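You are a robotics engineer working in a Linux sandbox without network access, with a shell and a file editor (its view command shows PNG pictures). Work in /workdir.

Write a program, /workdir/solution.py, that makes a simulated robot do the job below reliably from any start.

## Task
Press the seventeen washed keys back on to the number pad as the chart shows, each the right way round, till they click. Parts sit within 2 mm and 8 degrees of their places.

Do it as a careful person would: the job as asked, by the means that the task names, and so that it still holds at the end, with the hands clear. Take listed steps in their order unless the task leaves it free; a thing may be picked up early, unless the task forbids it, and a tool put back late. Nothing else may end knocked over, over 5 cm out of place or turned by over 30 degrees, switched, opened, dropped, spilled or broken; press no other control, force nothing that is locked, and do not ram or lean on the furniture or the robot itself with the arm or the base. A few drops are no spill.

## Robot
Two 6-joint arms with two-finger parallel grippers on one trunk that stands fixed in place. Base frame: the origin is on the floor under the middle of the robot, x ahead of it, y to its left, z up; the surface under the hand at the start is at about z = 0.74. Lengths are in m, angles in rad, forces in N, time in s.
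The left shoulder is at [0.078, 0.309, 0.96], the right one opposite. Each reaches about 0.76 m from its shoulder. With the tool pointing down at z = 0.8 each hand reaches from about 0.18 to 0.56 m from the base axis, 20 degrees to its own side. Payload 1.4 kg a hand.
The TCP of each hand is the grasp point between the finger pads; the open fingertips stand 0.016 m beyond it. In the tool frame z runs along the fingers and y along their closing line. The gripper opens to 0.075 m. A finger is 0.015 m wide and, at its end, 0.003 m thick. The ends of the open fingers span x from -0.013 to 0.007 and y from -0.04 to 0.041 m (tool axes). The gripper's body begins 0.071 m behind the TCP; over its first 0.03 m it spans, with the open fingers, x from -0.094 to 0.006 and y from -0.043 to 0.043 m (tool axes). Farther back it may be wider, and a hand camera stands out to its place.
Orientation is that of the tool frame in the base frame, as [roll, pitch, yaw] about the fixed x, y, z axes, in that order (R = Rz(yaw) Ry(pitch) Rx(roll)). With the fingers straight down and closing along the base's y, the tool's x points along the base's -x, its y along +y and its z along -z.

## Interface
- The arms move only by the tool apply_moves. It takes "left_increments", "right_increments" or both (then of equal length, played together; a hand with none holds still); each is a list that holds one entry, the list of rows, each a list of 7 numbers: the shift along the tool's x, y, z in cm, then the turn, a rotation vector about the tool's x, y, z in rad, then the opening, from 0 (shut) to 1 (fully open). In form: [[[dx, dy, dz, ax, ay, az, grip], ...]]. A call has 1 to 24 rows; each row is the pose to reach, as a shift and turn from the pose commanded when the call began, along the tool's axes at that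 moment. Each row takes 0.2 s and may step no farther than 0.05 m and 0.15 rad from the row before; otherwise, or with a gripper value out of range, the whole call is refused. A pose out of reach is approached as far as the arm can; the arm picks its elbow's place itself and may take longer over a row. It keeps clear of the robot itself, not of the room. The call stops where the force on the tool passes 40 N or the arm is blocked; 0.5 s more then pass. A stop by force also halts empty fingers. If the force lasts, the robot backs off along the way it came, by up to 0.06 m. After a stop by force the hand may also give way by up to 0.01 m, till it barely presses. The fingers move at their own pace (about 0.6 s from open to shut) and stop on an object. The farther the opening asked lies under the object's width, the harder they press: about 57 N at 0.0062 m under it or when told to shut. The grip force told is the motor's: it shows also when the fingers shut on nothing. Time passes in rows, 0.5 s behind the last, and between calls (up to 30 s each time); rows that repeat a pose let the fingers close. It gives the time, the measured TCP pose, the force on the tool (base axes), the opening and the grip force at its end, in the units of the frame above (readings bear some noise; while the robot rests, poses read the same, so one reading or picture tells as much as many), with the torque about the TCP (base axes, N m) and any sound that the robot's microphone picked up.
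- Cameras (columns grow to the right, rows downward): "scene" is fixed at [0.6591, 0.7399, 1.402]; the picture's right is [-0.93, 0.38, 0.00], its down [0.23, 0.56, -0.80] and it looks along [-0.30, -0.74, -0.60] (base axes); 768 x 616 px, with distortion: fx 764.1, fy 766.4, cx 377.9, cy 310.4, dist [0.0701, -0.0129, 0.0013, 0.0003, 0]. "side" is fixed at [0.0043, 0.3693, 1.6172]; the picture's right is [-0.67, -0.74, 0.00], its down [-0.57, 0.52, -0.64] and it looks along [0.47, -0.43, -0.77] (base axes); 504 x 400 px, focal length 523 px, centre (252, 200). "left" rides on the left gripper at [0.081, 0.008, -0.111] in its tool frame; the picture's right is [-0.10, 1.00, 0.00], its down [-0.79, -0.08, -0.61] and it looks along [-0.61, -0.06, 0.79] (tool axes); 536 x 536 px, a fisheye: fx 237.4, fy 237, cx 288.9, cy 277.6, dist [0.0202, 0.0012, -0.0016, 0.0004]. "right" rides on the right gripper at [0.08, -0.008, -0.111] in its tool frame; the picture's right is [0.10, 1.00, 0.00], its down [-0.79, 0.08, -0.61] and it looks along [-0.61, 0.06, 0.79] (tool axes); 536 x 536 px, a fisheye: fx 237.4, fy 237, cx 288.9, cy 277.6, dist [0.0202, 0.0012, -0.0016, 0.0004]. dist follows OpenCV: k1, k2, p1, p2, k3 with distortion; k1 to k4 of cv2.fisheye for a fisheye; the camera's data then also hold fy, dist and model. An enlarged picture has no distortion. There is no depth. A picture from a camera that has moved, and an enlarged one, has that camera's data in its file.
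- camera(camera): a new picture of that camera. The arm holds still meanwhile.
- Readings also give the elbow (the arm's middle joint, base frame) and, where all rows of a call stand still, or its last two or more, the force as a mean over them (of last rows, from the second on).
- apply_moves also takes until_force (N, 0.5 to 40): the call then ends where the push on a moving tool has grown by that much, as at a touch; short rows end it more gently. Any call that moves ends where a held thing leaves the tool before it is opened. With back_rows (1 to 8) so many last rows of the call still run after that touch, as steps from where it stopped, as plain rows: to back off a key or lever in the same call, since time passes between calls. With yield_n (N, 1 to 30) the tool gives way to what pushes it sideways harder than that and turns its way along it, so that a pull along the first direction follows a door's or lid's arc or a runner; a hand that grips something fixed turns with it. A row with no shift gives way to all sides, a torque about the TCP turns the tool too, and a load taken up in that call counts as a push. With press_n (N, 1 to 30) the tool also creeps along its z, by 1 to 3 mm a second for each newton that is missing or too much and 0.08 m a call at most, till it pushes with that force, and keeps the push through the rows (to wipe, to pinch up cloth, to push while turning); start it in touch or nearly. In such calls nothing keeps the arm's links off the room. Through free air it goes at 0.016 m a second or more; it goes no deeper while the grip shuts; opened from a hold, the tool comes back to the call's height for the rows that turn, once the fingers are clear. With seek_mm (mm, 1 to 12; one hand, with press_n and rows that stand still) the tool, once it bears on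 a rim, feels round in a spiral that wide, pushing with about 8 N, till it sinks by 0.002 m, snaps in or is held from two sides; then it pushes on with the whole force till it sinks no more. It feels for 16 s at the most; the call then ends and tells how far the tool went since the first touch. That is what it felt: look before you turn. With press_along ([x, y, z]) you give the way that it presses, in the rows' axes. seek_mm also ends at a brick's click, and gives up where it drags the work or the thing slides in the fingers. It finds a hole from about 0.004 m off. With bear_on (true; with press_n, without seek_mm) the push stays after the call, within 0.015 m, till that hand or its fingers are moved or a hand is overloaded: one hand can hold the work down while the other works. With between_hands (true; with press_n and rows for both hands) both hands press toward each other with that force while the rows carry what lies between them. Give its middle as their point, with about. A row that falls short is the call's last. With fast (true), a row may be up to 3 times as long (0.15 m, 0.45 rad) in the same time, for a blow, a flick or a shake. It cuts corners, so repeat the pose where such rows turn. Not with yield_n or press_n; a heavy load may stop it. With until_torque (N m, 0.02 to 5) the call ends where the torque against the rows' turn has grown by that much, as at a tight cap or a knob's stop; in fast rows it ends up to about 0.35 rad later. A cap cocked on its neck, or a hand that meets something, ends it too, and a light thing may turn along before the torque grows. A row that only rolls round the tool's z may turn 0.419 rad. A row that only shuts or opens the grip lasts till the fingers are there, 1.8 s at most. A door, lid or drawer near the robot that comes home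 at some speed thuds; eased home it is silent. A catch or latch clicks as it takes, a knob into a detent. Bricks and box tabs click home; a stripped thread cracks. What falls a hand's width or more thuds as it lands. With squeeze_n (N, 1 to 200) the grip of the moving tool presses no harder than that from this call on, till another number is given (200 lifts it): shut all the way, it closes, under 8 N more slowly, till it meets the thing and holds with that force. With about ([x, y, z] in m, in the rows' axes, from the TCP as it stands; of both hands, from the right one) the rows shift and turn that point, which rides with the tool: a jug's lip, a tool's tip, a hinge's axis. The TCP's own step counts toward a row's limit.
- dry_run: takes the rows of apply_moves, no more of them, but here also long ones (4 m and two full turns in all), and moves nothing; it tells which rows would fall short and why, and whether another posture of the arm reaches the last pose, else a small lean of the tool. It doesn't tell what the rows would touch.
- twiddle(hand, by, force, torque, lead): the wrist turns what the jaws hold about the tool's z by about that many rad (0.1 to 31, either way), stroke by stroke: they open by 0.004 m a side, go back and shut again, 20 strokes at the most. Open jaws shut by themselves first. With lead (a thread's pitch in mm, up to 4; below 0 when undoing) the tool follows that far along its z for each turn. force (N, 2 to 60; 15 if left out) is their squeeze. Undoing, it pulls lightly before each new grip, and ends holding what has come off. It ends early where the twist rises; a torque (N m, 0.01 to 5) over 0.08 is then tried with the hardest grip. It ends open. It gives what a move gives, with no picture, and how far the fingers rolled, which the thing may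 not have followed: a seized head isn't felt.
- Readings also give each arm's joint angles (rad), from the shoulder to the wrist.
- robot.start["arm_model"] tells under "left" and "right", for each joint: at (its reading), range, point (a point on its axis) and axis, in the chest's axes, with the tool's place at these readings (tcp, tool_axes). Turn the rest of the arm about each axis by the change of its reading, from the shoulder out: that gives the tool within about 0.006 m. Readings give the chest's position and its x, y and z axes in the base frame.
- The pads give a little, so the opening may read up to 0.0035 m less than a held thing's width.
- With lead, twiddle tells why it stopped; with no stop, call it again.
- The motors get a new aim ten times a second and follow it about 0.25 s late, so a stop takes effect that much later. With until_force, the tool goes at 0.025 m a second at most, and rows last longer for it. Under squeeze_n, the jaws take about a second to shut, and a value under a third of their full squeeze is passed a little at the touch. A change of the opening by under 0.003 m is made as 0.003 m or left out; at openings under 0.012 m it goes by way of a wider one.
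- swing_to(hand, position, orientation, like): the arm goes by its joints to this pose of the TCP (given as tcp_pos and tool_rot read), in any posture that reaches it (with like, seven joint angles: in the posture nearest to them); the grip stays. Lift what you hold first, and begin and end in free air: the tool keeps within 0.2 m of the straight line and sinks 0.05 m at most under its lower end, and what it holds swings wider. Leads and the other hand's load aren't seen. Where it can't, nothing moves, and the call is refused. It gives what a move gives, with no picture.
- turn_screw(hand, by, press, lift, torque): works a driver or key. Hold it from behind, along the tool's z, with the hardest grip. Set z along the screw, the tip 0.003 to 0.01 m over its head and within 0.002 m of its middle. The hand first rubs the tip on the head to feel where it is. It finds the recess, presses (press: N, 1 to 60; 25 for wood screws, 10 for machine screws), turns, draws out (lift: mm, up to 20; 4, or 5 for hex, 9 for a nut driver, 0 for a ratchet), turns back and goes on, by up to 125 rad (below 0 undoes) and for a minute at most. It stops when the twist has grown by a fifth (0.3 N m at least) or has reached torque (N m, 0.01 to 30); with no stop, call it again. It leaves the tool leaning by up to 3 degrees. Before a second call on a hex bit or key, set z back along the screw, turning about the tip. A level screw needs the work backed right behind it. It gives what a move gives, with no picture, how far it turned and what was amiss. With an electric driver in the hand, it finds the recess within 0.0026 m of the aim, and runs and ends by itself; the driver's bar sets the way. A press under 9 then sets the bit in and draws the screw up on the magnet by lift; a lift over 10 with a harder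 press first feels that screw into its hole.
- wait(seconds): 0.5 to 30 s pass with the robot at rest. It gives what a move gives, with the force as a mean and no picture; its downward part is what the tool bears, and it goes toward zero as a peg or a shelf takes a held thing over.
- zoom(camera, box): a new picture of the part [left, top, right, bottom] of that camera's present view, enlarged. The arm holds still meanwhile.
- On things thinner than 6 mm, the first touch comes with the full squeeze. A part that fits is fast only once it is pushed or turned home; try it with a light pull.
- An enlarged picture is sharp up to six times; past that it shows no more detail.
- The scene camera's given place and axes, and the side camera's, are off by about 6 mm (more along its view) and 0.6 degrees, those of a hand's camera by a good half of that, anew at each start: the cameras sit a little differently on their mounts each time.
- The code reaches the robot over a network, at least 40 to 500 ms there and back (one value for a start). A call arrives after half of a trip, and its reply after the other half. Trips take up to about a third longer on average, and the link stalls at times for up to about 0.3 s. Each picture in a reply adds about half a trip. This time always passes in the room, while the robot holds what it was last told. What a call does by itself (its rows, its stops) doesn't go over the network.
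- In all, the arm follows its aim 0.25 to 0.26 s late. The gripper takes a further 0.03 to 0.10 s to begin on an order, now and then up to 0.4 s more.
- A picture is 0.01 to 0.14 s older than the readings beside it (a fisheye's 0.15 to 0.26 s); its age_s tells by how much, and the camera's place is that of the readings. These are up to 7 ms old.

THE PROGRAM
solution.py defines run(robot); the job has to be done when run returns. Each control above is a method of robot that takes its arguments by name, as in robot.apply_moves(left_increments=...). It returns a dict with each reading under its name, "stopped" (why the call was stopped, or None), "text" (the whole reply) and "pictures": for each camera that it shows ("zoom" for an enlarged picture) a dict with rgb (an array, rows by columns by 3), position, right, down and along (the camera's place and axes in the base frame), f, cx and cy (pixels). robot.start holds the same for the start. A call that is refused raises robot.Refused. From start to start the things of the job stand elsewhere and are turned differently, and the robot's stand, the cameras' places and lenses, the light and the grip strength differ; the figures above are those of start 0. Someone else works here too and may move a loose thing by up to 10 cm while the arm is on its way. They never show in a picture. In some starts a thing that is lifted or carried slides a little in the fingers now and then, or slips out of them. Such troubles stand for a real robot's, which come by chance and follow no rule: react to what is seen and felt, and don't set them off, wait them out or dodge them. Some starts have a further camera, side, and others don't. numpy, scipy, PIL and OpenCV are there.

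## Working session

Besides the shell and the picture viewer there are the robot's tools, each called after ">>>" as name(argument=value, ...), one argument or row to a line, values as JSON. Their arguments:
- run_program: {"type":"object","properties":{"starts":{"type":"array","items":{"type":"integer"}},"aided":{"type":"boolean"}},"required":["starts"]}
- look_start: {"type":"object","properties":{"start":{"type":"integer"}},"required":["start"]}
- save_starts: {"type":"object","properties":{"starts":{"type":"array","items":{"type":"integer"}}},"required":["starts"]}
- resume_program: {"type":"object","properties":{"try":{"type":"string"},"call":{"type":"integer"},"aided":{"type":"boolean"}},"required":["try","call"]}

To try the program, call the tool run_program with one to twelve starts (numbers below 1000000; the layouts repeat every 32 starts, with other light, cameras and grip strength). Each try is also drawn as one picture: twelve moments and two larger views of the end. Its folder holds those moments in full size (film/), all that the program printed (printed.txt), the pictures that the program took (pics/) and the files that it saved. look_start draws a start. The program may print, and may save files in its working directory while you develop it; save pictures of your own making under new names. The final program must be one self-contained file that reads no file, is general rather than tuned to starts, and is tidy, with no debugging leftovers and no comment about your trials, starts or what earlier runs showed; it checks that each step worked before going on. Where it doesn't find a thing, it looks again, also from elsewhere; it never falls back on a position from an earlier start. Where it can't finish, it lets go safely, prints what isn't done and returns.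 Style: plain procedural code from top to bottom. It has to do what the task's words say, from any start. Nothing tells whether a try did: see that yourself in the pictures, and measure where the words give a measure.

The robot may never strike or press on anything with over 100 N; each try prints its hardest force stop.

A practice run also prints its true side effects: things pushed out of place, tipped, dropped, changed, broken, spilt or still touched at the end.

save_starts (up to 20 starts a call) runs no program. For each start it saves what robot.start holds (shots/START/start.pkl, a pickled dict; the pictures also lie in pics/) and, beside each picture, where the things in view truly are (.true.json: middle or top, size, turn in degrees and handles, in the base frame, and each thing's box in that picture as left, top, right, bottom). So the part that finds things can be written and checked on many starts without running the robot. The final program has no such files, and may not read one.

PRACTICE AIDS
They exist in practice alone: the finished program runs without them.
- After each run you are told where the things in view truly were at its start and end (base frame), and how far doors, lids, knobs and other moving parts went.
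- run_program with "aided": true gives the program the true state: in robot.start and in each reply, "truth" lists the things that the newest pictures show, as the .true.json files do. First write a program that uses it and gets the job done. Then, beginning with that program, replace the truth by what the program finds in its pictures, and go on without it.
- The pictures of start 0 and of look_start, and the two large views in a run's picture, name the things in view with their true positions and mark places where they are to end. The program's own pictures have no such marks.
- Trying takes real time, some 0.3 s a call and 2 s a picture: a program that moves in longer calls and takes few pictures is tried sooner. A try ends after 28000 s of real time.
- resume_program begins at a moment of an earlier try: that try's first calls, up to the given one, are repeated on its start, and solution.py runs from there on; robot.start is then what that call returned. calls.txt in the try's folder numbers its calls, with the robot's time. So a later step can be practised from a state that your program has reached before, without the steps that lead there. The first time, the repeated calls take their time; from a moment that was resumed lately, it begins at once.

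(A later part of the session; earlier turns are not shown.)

View /tmp/m.png

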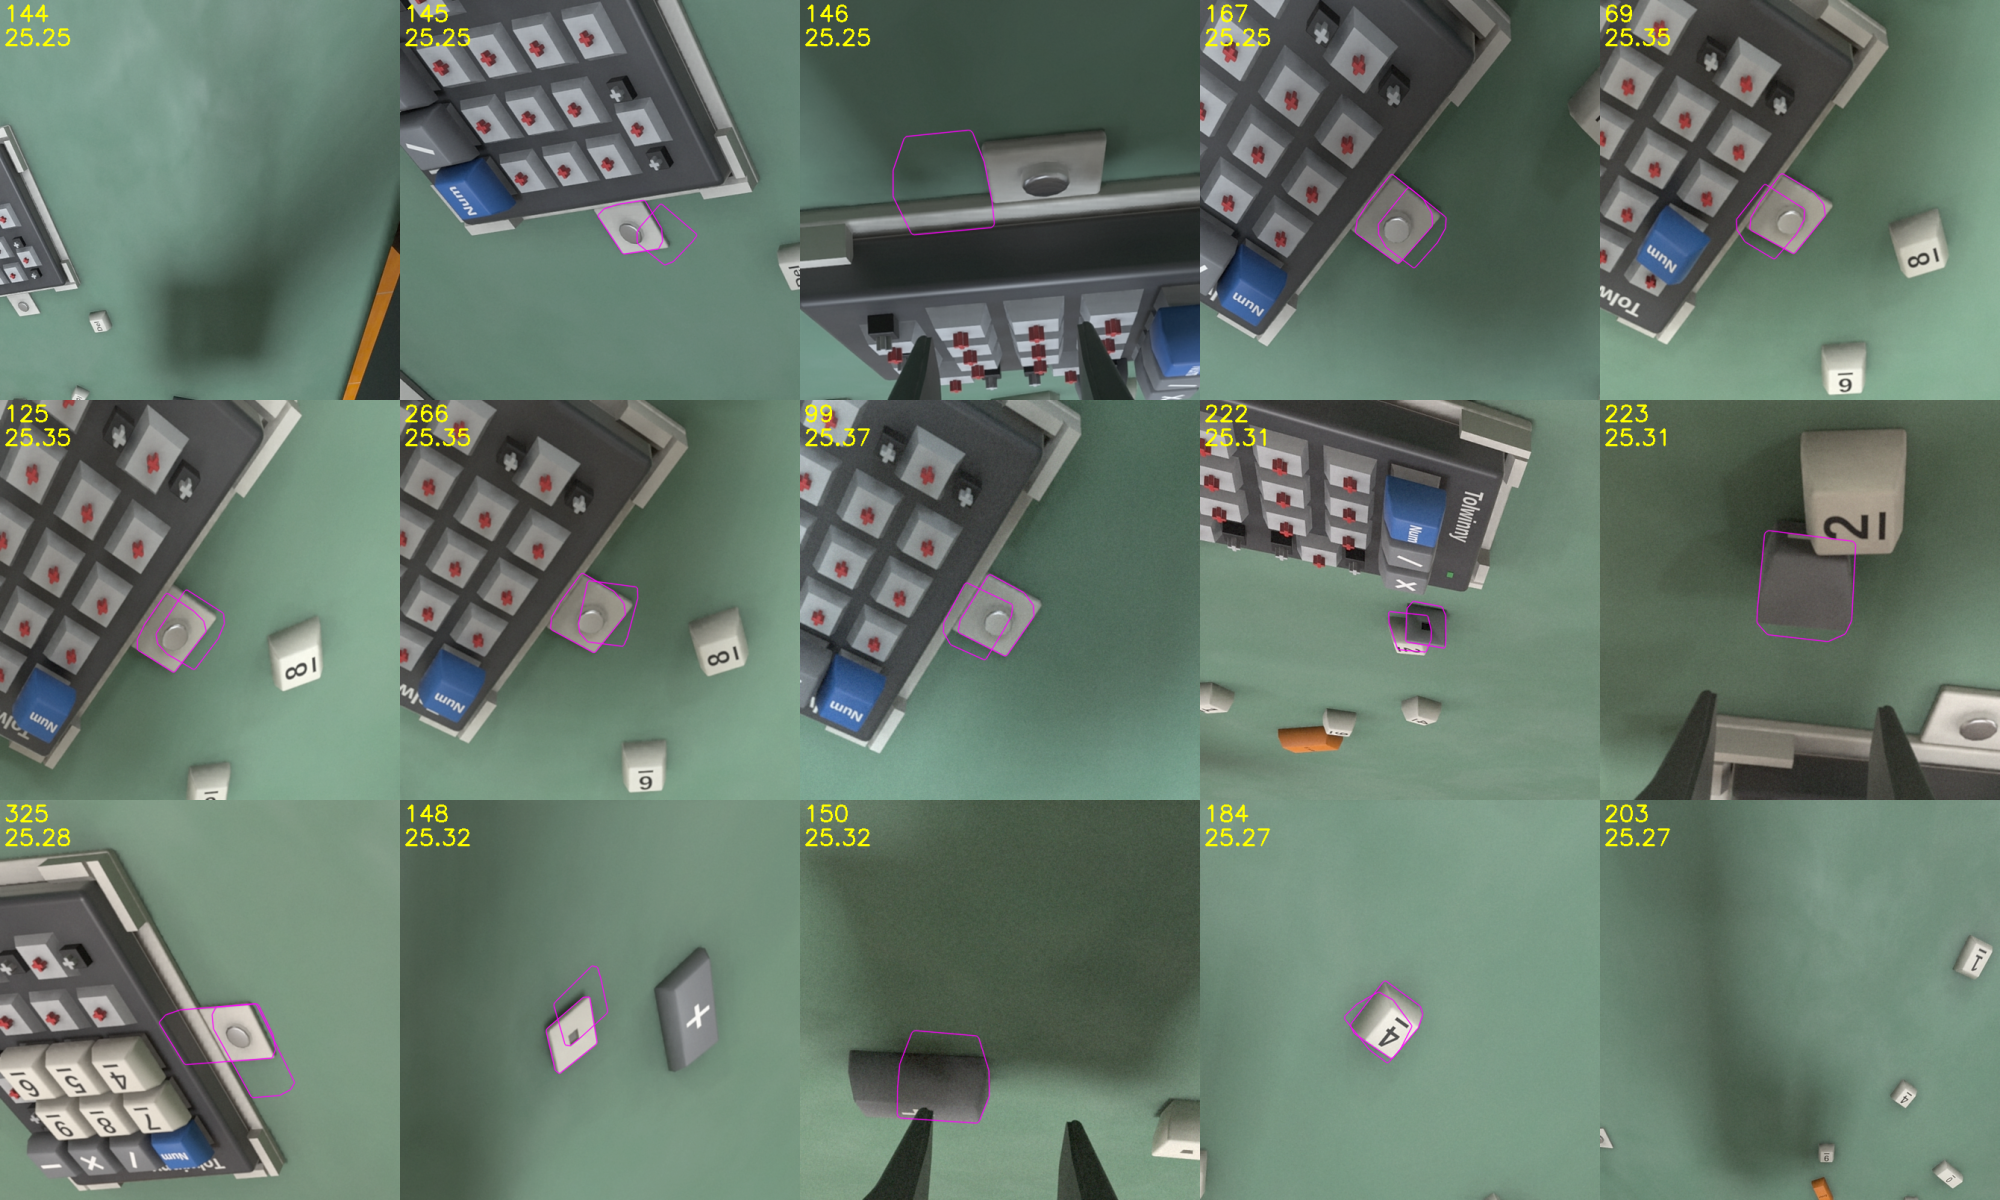

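```bash
cd /workdir && wc -l src/*.py && cat src/10_head.py src/20_geometry.py src/30_arm.py
```

```text
   51 src/10_head.py
   48 src/15_legends.py
  111 src/20_geometry.py
  323 src/30_arm.py
  446 src/40_vision.py
  246 src/50_plan.py
  158 src/60_search.py
  385 src/70_handle.py
 1768 total
"""Put the seventeen keys back on the number pad.

The arms' readings are only roughly right, so each arm is calibrated against the pad with its own hand camera,
and every key is taken and set on its stem by sight. Poses are 4 x 4 matrices in a world frame that is fixed by
the first sight of the pad. The frames of the pad and of a key have x to the right and y up, as they are read.
A twist is a shift and a rotation vector, both along the world's axes.
"""
import functools
import itertools

import cv2
import numpy as np
from scipy.spatial import ConvexHull
from scipy.spatial.transform import Rotation

MM = 0.001
DEG = np.pi / 180
UP = np.array([0.0, 0.0, 1.0])
BENCH_Z = 0.74

# The chart: row and column of each key's middle, its width and height in key places, and its colour.
CHART = {
    "Num": (0, 0, 1, 1, "blue"), "/": (0, 1, 1, 1, "grey"), "x": (0, 2, 1, 1, "grey"), "-": (0, 3, 1, 1, "grey"),
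    "7": (1, 0, 1, 1, "white"), "8": (1, 1, 1, 1, "white"), "9": (1, 2, 1, 1, "white"),
    "4": (2, 0, 1, 1, "white"), "5": (2, 1, 1, 1, "white"), "6": (2, 2, 1, 1, "white"), "+": (1.5, 3, 1, 2, "grey"),
    "1": (3, 0, 1, 1, "white"), "2": (3, 1, 1, 1, "white"), "3": (3, 2, 1, 1, "white"),
    "0": (4, 0.5, 2, 1, "white"), "Del": (4, 2, 1, 1, "white"), "Enter": (3.5, 3, 1, 2, "orange"),
}
# Quarter turns after which a key looks the same.
SAME_AFTER = {"/": 2, "-": 2, "+": 2, "x": 1}
PITCH = 19.05 * MM
# Heights over the bench: the middle of a stem, its top, and the underside of a key that has clicked home.
STEM_Z = 27.5 * MM
STEM_TOP = 29.3 * MM
SEAT_Z = 25.7 * MM
# Half width, half length and height of the pad in its holder, with its keys on.
PAD_BOX = np.array([50, 68, 40]) * MM
# A square key is the hull of three rings of balls: their distance from its middle and their height.
KEY_RINGS = np.array([(8.05, 0.95), (7.88, 5.9), (5.95, 13.1)]) * MM
KEY_ROUNDING = 0.95 * MM
KEY_HEIGHT = 14.05 * MM
LEGEND_Z = 14.45 * MM
# Turns that lay a standing key on a sloping side, or on its top.
FALLEN_TILTS = np.array([(105, 0, 0), (0, 105, 0), (180, 0, 0)]) * DEG
# Sections of a finger in the tool frame: z, least and greatest x, thickness, in mm.
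FINGER_SECTIONS = [(16, -4, 6, 2), (-9, -25, 6.5, 6), (-60, -70, 7, 29)]
FINGERTIP = np.array([5.6, 0.9, 15.6]) * MM
# The point between the fingertips' corners that are lowest when the hand leans forward.
PINCH = np.array([6, 0, 16]) * MM
FULL_GAP = 0.075

# ---------------------------------------------------------------- geometry

def rotation(vector):
    return cv2.Rodrigues(np.asarray(vector, float))[0]


def frame(axes=None, origin=(0, 0, 0)):
    pose = np.eye(4)
    pose[:3, :3] = np.eye(3) if axes is None else axes
    pose[:3, 3] = origin
    return pose


def inverse(pose):
    return frame(pose[:3, :3].T, -pose[:3, :3].T @ pose[:3, 3])


def placed(pose, points):
    return np.asarray(points, float) @ pose[:3, :3].T + pose[:3, 3]


def nudged(pose, twist):
    return frame(rotation(twist[3:]) @ pose[:3, :3], pose[:3, 3] + twist[:3])


def shifted(pose, shift):
    return frame(pose[:3, :3], pose[:3, 3] + shift)


def twist_between(start, end):
    turn = cv2.Rodrigues(end[:3, :3] @ start[:3, :3].T)[0].ravel()
    return np.concatenate([end[:3, 3] - start[:3, 3], turn])


def twist_carrier(lever):
    """Matrix that turns a twist about one point into the twist about a point `lever` away from it."""
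    carrier = np.eye(6)
    carrier[:3, 3:] = np.cross(lever, np.eye(3))
    return carrier


def orthonormal(columns):
    left, _, right = np.linalg.svd(np.array(columns, float).T)
    return left @ right


def yaw_of(pose):
    return np.arctan2(pose[1, 0], pose[0, 0])


def tilt_of(pose):
    return np.arccos(np.clip(pose[2, 2], -1, 1))


def tool_axes(heading, lean):
    """Fingers that close level and point down, leaning toward `heading`; the camera looks that way too."""
    return rotation(UP * heading) @ rotation([0, -lean, 0]) @ np.diag([-1.0, 1.0, -1.0])


@functools.cache
def key_corners(size):
    """Points whose convex hull is a key of this width and height (in key places)."""
    extra = (np.array(size) - 1) * PITCH / 2
    ball = [(np.cos(round_z) * np.cos(rise), np.sin(round_z) * np.cos(rise), np.sin(rise))
            for round_z in np.linspace(0, np.pi / 2, 5) for rise in np.linspace(-np.pi / 2, np.pi / 2, 11)]
    corner = np.vstack([np.append(half + extra, height) + KEY_ROUNDING * np.array(ball) for half, height in KEY_RINGS])
    points = np.vstack([corner * [x, y, 1] for x in (-1, 1) for y in (-1, 1)])
    return points[ConvexHull(points).vertices]


def size_of(name):
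    return CHART[name][2:4]


def body_of(name, pose):
    return placed(pose, key_corners(size_of(name)))


def middle_of(pose):
    return placed(pose, UP * KEY_HEIGHT / 2)


def resting(size, axes, spot):
    """The pose of a key with these axes that touches the bench with its middle over `spot`."""
    lowest = (key_corners(size) @ axes[2]).min()
    return frame(axes, spot - np.append(middle_of(frame(axes))[:2], lowest))


def spot_under(name, pose):
    return np.append(middle_of(pose)[:2], body_of(name, pose)[:, 2].min())


def stands(pose):
    return tilt_of(pose) < 40 * DEG


def seat_of(job, name, height=SEAT_Z):
    row, column = CHART[name][:2]
    return job["pad"] @ frame(origin=[(column - 1.5) * PITCH, (2 - row) * PITCH, height])


def finger_pieces(gap):
    """Convex pieces of the two fingers in the tool frame."""
    pieces = []
    for side in (-1, 1):
        rings = [[(x * MM, side * (gap / 2 + y * MM), z * MM) for x in (low, high) for y in (0, thickness)]
                 for z, low, high, thickness in FINGER_SECTIONS]
        pieces += [np.array(first + second) for first, second in zip(rings, rings[1:])]
    return pieces


# ---------------------------------------------------------------- the arms and their errors

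JOINTS = [0, 1, 3, 4, 5, 6]
SHOULDER = 1
# The joints that fine corrections may use, the fewest first.
TRIM_CHOICES = [[SHOULDER], [3], [4], [SHOULDER, 4], [3, 4], [SHOULDER, 3], [SHOULDER, 3, 4]]
# Parts of an arm's error vector: place of its base, joint offsets, play, sag under its own weight, place of its
# camera, and a drift of the joints that holds only near the present posture.
BASE, OFFSET, PLAY, SAG, MOUNT, DRIFT = (slice(6 * part, 6 * part + 6) for part in range(6))
USUAL_ERROR = np.concatenate([np.zeros(12), [3, 1, 1, 1.5, 2, 1], [0, -35, 60, -100, 0, 0], np.zeros(12)]) * MM
ERROR_SPREAD = np.array([30, 30, 8, 12, 20, 70, 0, 20, 20, 50, 50, 60, 1, 0.7, 0.7, 1, 1, 1,
                         0, 20, 30, 50, 30, 0, 3, 3, 3, 6, 6, 6, 1.2, 1.2, 2, 3, 2.5, 2]) * MM
# How far the command has to lead each joint to move it down (first row) and up, as first guessed.
USUAL_LEAD = np.array([[-12, -35, -22, -25, -21, -15], [11, 25, 15, 23, 21, 15]]) * MM
TAP_GAIN = np.array([1.0, 1.0, 1.0, 1.3, 1.3, 1.0])
STIFFNESS = np.array([80.0, 80.0, 80.0, 10.0, 10.0, 10.0])
LEAST_ELBOW = 0.42
# Outermost points of the gripper's body and of its camera, in the tool frame, and the least x that they may have.
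HAND_POINTS = np.array([(x, y, z) for x, wide, z in [(-94, 43, -71), (6, 43, -71), (75, 22, -92), (100, 22, -108)]
                        for y in (-wide, 0, wide)]) * MM
TRUNK_FRONT = 0.2


def read_tool(reading, hand):
    roll, pitch, yaw = reading[hand + "_tool_rot"]
    return frame(rotation([0, 0, yaw]) @ rotation([0, pitch, 0]) @ rotation([roll, 0, 0]), reading[hand + "_tcp_pos"])


def chain(arm, angles):
    """Tool pose as the robot reckons it at these joint angles, and its Jacobian."""
    link = arm["chest"]
    points, axes = [], []
    for point, axis, angle in zip(arm["points"], arm["axes"], angles - arm["at"]):
        points.append(link[:3, :3] @ point + link[:3, 3])
        axes.append(link[:3, :3] @ axis)
        turn = rotation(axis * angle)
        link = link @ frame(turn, point - turn @ point)
    tool = link @ arm["tool"]
    return tool, np.hstack([np.cross(axes, tool[:3, 3] - points), axes]).T


def take_reading(arm, reading):
    hand = arm["hand"]
    angles = np.array(reading[hand + "_joint angles"])[JOINTS]
    tool, jacobian = chain(arm, angles)
    weights = np.array([4, 4, 4, 1, 1, 1])
    miss = twist_between(tool, read_tool(reading, hand)) * weights
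    system = np.vstack([jacobian * weights[:, None], np.eye(6)])
    arm["motors"] = angles + np.linalg.lstsq(system, np.concatenate([miss, np.zeros(6)]), rcond=None)[0]
    arm["gap"] = reading[hand + "_finger_gap"]
    arm["heard"] += str(reading.get("heard", ""))


def new_arm(robot, hand):
    start = robot.start
    model, picture = start["arm_model"][hand], start["pictures"][hand]
    axes = np.array(model["axis"])[JOINTS]
    limits = np.array(model["range"])[JOINTS].T
    limits[0, 2] = LEAST_ELBOW
    camera = frame(orthonormal([picture["right"], picture["down"], picture["along"]]), picture["position"])
    arm = {
        "robot": robot, "hand": hand, "lens": picture, "mount": inverse(read_tool(start, hand)) @ camera,
        "chest": frame(orthonormal(start["chest axes"]), start["chest position"]),
        "tool": frame(orthonormal(model["tool_axes"]), model["tcp"]),
        "points": np.array(model["point"])[JOINTS], "axes": axes / np.linalg.norm(axes, axis=1)[:, None],
        "at": np.array(model["at"])[JOINTS], "limits": limits,
        "error": USUAL_ERROR.copy(), "doubt": np.diag(ERROR_SPREAD ** 2), "lead": USUAL_LEAD.copy(),
        "tap": np.outer([-1, 1], [0, 6, 0, 4, 4, 0]) * MM, "heard": "", "parked": False,
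    }
    arm["foot"] = placed(arm["chest"], arm["points"][0])
    take_reading(arm, start)
    arm.update(aim=arm["motors"], grip=arm["gap"])
    return arm


def play_taken(arm):
    return np.tanh((arm["aim"] - arm["motors"]) / 0.003)


def joints_now(arm):
    return arm["motors"] - arm["error"][PLAY] * play_taken(arm)


def true_tool(arm, angles=None):
    """Best estimate of where the tool is, or would be at these joint angles, and its Jacobian."""
    angles = joints_now(arm) if angles is None else angles
    error = arm["error"]
    sag = error[SAG] * chain(arm, angles)[1][2]
    tool, jacobian = chain(arm, angles + error[OFFSET] + error[DRIFT] + sag)
    foot = frame(origin=arm["foot"])
    return nudged(foot, error[BASE]) @ inverse(foot) @ tool, jacobian


def tool_now(arm):
    return true_tool(arm)[0]


def mount_of(arm):
    return nudged(arm["mount"], arm["error"][MOUNT])


def camera_now(arm):
    """Pose of the hand's camera, and how its twist depends on the arm's error vector."""
    tool, jacobian = true_tool(arm)
    camera = tool @ mount_of(arm)
    by_joints = twist_carrier(camera[:3, 3] - tool[:3, 3]) @ jacobian
    by_base = twist_carrier(camera[:3, 3] - arm["foot"])
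    by_mount = np.kron(np.eye(2), tool[:3, :3])
    return camera, np.hstack([by_base, by_joints, -by_joints * play_taken(arm), by_joints * jacobian[2],
                              by_mount, by_joints])


def learn_error(arm, measure):
    """Iterated Kalman update. `measure()` gives the misses, in standard deviations, and their slopes."""
    before, doubt = arm["error"], arm["doubt"]
    for step in range(5):
        miss, slope = measure()
        noise = np.diag(1 + miss ** 2 / 2 * (step > 1))
        gain = np.linalg.solve(slope @ doubt @ slope.T + noise, slope @ doubt).T
        arm["error"] = before + gain @ (miss + slope @ (arm["error"] - before))
    doubt = doubt - gain @ slope @ doubt
    arm["doubt"] = (doubt + doubt.T) / 2


def bearing(arm, point):
    return np.arctan2(point[1] - arm["foot"][1], point[0] - arm["foot"][0])


def joints_near(arm, goal, angles=None, margin=0.04):
    """Joint angles near these that truly bring the tool to `goal`; short of that, its place counts before its turn."""
    low, high = arm["limits"][0] + margin, arm["limits"][1] - margin
    weights = np.repeat([1, 0.05], 3)
    rearmost = min(placed(goal, HAND_POINTS)[:, 0].min(), goal[0, 3] - 0.045)
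    goal = shifted(goal, [max(TRUNK_FRONT - rearmost, 0), 0, 0])
    if angles is None:
        angles = np.array([bearing(arm, goal[:3, 3]) * arm["axes"][0][2], 0.8, 1.5, 0.4, np.pi / 2, 0.0])
    for _ in range(20):
        tool, jacobian = true_tool(arm, angles)
        miss, slopes = twist_between(tool, goal) * weights, jacobian * weights[:, None]
        for _ in range(2):
            step = np.linalg.solve(slopes.T @ slopes + 1e-6 * np.eye(6), slopes.T @ miss)
            slopes = slopes * np.where(step < 0, angles > low, angles < high)
        angles = np.clip(angles + step / max(1, np.abs(step).max() / 0.6), low, high)
        if np.abs(step).max() < 0.002:
            break
    return angles


def joints_for(arm, goal, margin):
    """Joint angles that truly bring the tool to `goal`, or None if that is out of reach or too near the trunk."""
    angles = joints_near(arm, goal, margin=margin)
    return angles if np.abs(twist_between(true_tool(arm, angles)[0], goal)).max() < 2e-4 else None


# ---------------------------------------------------------------- moving

def restate_aim(arm):
    """Command the arm's aim outright. Rows count from the last command, which is unknown after one fell short."""
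    tool, posture = chain(arm, arm["aim"])[0], np.zeros(7)
    posture[JOINTS] = arm["aim"]
    turn = Rotation.from_matrix(tool[:3, :3]).as_euler("xyz")
    try:
        take_reading(arm, arm["robot"].swing_to(hand=arm["hand"], position=tool[:3, 3].tolist(),
                                                orientation=turn.tolist(), like=posture.tolist()))
    except arm["robot"].Refused as refusal:
        print("The", arm["hand"], "arm stays where it is:", refusal)


def send(arm, aims, gap=None, **options):
    """Command these joint aims, one a row, with the fingers at `gap`. Tells whether all rows ran."""
    arm["grip"] = arm["grip"] if gap is None else gap
    path, last = [], arm["aim"]
    for aim in aims:
        step = twist_between(chain(arm, last)[0], chain(arm, aim)[0])
        parts = int(max(np.linalg.norm(step[:3]) / 0.045, np.linalg.norm(step[3:]) / 0.14)) + 1
        path += list(np.linspace(last, aim, parts + 1)[1:])
        last = aim
    before = arm["motors"]
    for first in range(0, len(path), 24):
        part = path[first:first + 24]
        origin = inverse(chain(arm, arm["aim"])[0])
        steps = [twist_between(np.eye(4), origin @ chain(arm, aim)[0]) for aim in part]
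        opening = float(np.clip(arm["grip"] / FULL_GAP, 0, 1))
        rows = [(step * [100, 100, 100, 1, 1, 1]).tolist() + [opening] for step in steps]
        reply = arm["robot"].apply_moves(**{arm["hand"] + "_increments": [rows]}, **options)
        take_reading(arm, reply)
        fell_short = "out of reach" in reply["text"]
        whole = not (fell_short or reply["stopped"])
        arm["aim"] = part[-1] if whole else arm["motors"]
        if fell_short:
            restate_aim(arm)
        if not whole:
            break
    kept = np.ones(len(USUAL_ERROR))
    kept[DRIFT] = 0.9 * np.exp(-np.abs(arm["motors"] - before).max() / 0.3)
    arm["error"] = arm["error"] * kept
    arm["doubt"] = arm["doubt"] * np.outer(kept, kept) + np.diag((1 - kept ** 2) * ERROR_SPREAD ** 2)
    return whole


def follow(arm, path, gap=None):
    """Move the joints along `path`, with each command leading its joint by what friction takes, then relax."""
    start = joints_now(arm)
    turned_at, way, aims = start, np.zeros(6), []
    for angles in path:
        moving = (np.abs(angles - turned_at) > 0.002) | ((angles - turned_at) * way > 0)
        way = np.where(moving, np.sign(angles - turned_at), way)
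        turned_at = np.where(moving, angles, turned_at)
        aims.append(angles + lead_for(arm, way, angles))
    whole = send(arm, aims + [aims[-1]] * 2 + [path[-1] + lead_for(arm, 0.35, path[-1])], gap)
    if whole:
        short = np.clip(path[-1] - joints_now(arm), -0.008, 0.008) * (np.abs(path[-1] - start) > 0.008)
        arm["lead"] += 0.3 * short * np.array([way < 0, way > 0])
        arm["lead"] = np.clip(arm["lead"], USUAL_LEAD - 0.025, USUAL_LEAD + 0.025)
    return whole


def lead_for(arm, way, angles=None):
    """How far the command leads the joints to move them this way. The shoulder's friction grows with the reach."""
    low, high = arm["lead"]
    lead = (high + low) / 2 + way * (high - low) / 2
    lead[SHOULDER] *= 0.3 - 1.65 * chain(arm, arm["motors"] if angles is None else angles)[1][2, SHOULDER]
    return lead


def go(arm, *goals, stride=0.035, gap=None):
    """Move the tool through these poses on straight lines, slowing at the end of each. Tells whether it could."""
    path, tool = [joints_now(arm)], tool_now(arm)
    for goal in goals:
        twist = twist_between(tool, goal)
        rows = int(1.5 * max(np.linalg.norm(twist[:3]) / stride, np.linalg.norm(twist[3:]) / 0.12)) + 2
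        for share in np.sin(np.linspace(0, np.pi / 2, rows + 1)[1:]):
            path.append(joints_near(arm, nudged(tool, twist * share), path[-1]))
        tool = goal
    return follow(arm, path[1:], gap)


def lift(arm, height):
    return go(arm, shifted(tool_now(arm), UP * height), stride=height / 3)


def set_gap(arm, gap, **options):
    return send(arm, [arm["aim"]] * 2, gap, **options)


def ramp(arm, aim, rows):
    return send(arm, list(np.linspace(arm["aim"], aim, rows + 1)[1:]) + [aim] * 3)


def point_jacobian(arm, offset):
    """Where the point at `offset` in the tool frame is, and how it moves with the joints."""
    tool, jacobian = true_tool(arm)
    return placed(tool, offset), (twist_carrier(tool[:3, :3] @ offset) @ jacobian)[:3]


def trim_turns(slopes, miss):
    """Turns of as few joints as will take out most of this miss."""
    for joints in TRIM_CHOICES:
        turns = np.zeros(6)
        turns[joints] = np.linalg.lstsq(slopes[:, joints], miss, rcond=None)[0]
        if np.linalg.norm(miss - slopes @ turns) < 0.65:
            break
    return np.clip(turns, -0.02, 0.02)


def trim(arm, offset, target, gauge):
    """Tap the joints along until a point of the tool is at `target`, that is, `gauge @ miss` is shorter than 1.

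    Tells whether it got there, and from so near that no new look is needed.
    """
    first_miss = np.linalg.norm(gauge @ (target - point_jacobian(arm, offset)[0]))
    for tap in range(16):
        point, jacobian = point_jacobian(arm, offset)
        miss = gauge @ (target - point)
        if np.linalg.norm(miss) < 1:
            dbg("     trim", tap, "%.2f -> %.2f" % (first_miss, np.linalg.norm(miss)))
            return first_miss < 3
        turns = trim_turns(gauge @ jacobian, miss)
        start, way = joints_now(arm), np.sign(turns)
        braced = start + lead_for(arm, 0.7 * way + 0.35 * (way == 0))
        peak = start + lead_for(arm, way + 0.35 * (way == 0)) + TAP_GAIN * turns + np.where(way < 0, *arm["tap"]) * abs(way)
        if not send(arm, [braced, peak, braced + turns, start + turns + lead_for(arm, 0.35)]):
            break
        moved = joints_now(arm) - start
        stuck = moved * way < np.minimum(0.0006, abs(turns) / 2)
        more = np.where(stuck, 0.002 * way, np.clip(0.4 * (turns - moved), -0.004, 0.004))
        arm["tap"] = np.clip(arm["tap"] + more * np.array([way < 0, way > 0]), -0.028, 0.028)
    dbg("     trim FAILED", tap, "%.2f -> %.2f" % (first_miss, np.linalg.norm(miss)))
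    return False


def line_up(arm, offset, target, tolerance):
    """Trim a point of the tool to a little over `target`, on the slanting way by which the shoulder will lower it."""
    way = point_jacobian(arm, offset)[1][:, SHOULDER]
    way = way / way[2]
    gauge = np.vstack([(np.eye(3) - np.outer(way, UP))[:2] / tolerance, UP / (5 * MM)])
    return trim(arm, offset, target + 4 * MM * way, gauge)


def lower(arm, offset, height):
    """Let the shoulder alone bring a point of the tool down to `height`, or to a light touch on the way."""
    point, jacobian = point_jacobian(arm, offset)
    first, last = arm["aim"].copy(), arm["aim"].copy()
    first[SHOULDER] = joints_now(arm)[SHOULDER] + lead_for(arm, 1)[SHOULDER]
    last[SHOULDER] = first[SHOULDER] + (height - point[2]) / jacobian[2, SHOULDER] + 0.012
    send(arm, list(np.linspace(first, last, 7)) + [last] * 3)


def bear_down(arm, offset, forces):
    """Push straight down with a point of the tool, harder each time until it clicks. Tells whether it did."""
    at_ease = joints_now(arm) + lead_for(arm, 0)
    per_newton = -point_jacobian(arm, offset)[1][2] / STIFFNESS
    for force in forces:
        whole = ramp(arm, at_ease + per_newton * force, 6)
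        dbg("     press", force, arm["robot"].last.get(arm["hand"] + "_mean force"), arm["heard"], arm["gap"])
        if clicked(arm) or not whole:
            break
    ramp(arm, at_ease + per_newton, 4)
    return clicked(arm)


def clicked(arm):
    return "snap" in arm["heard"] or "click" in arm["heard"]
```

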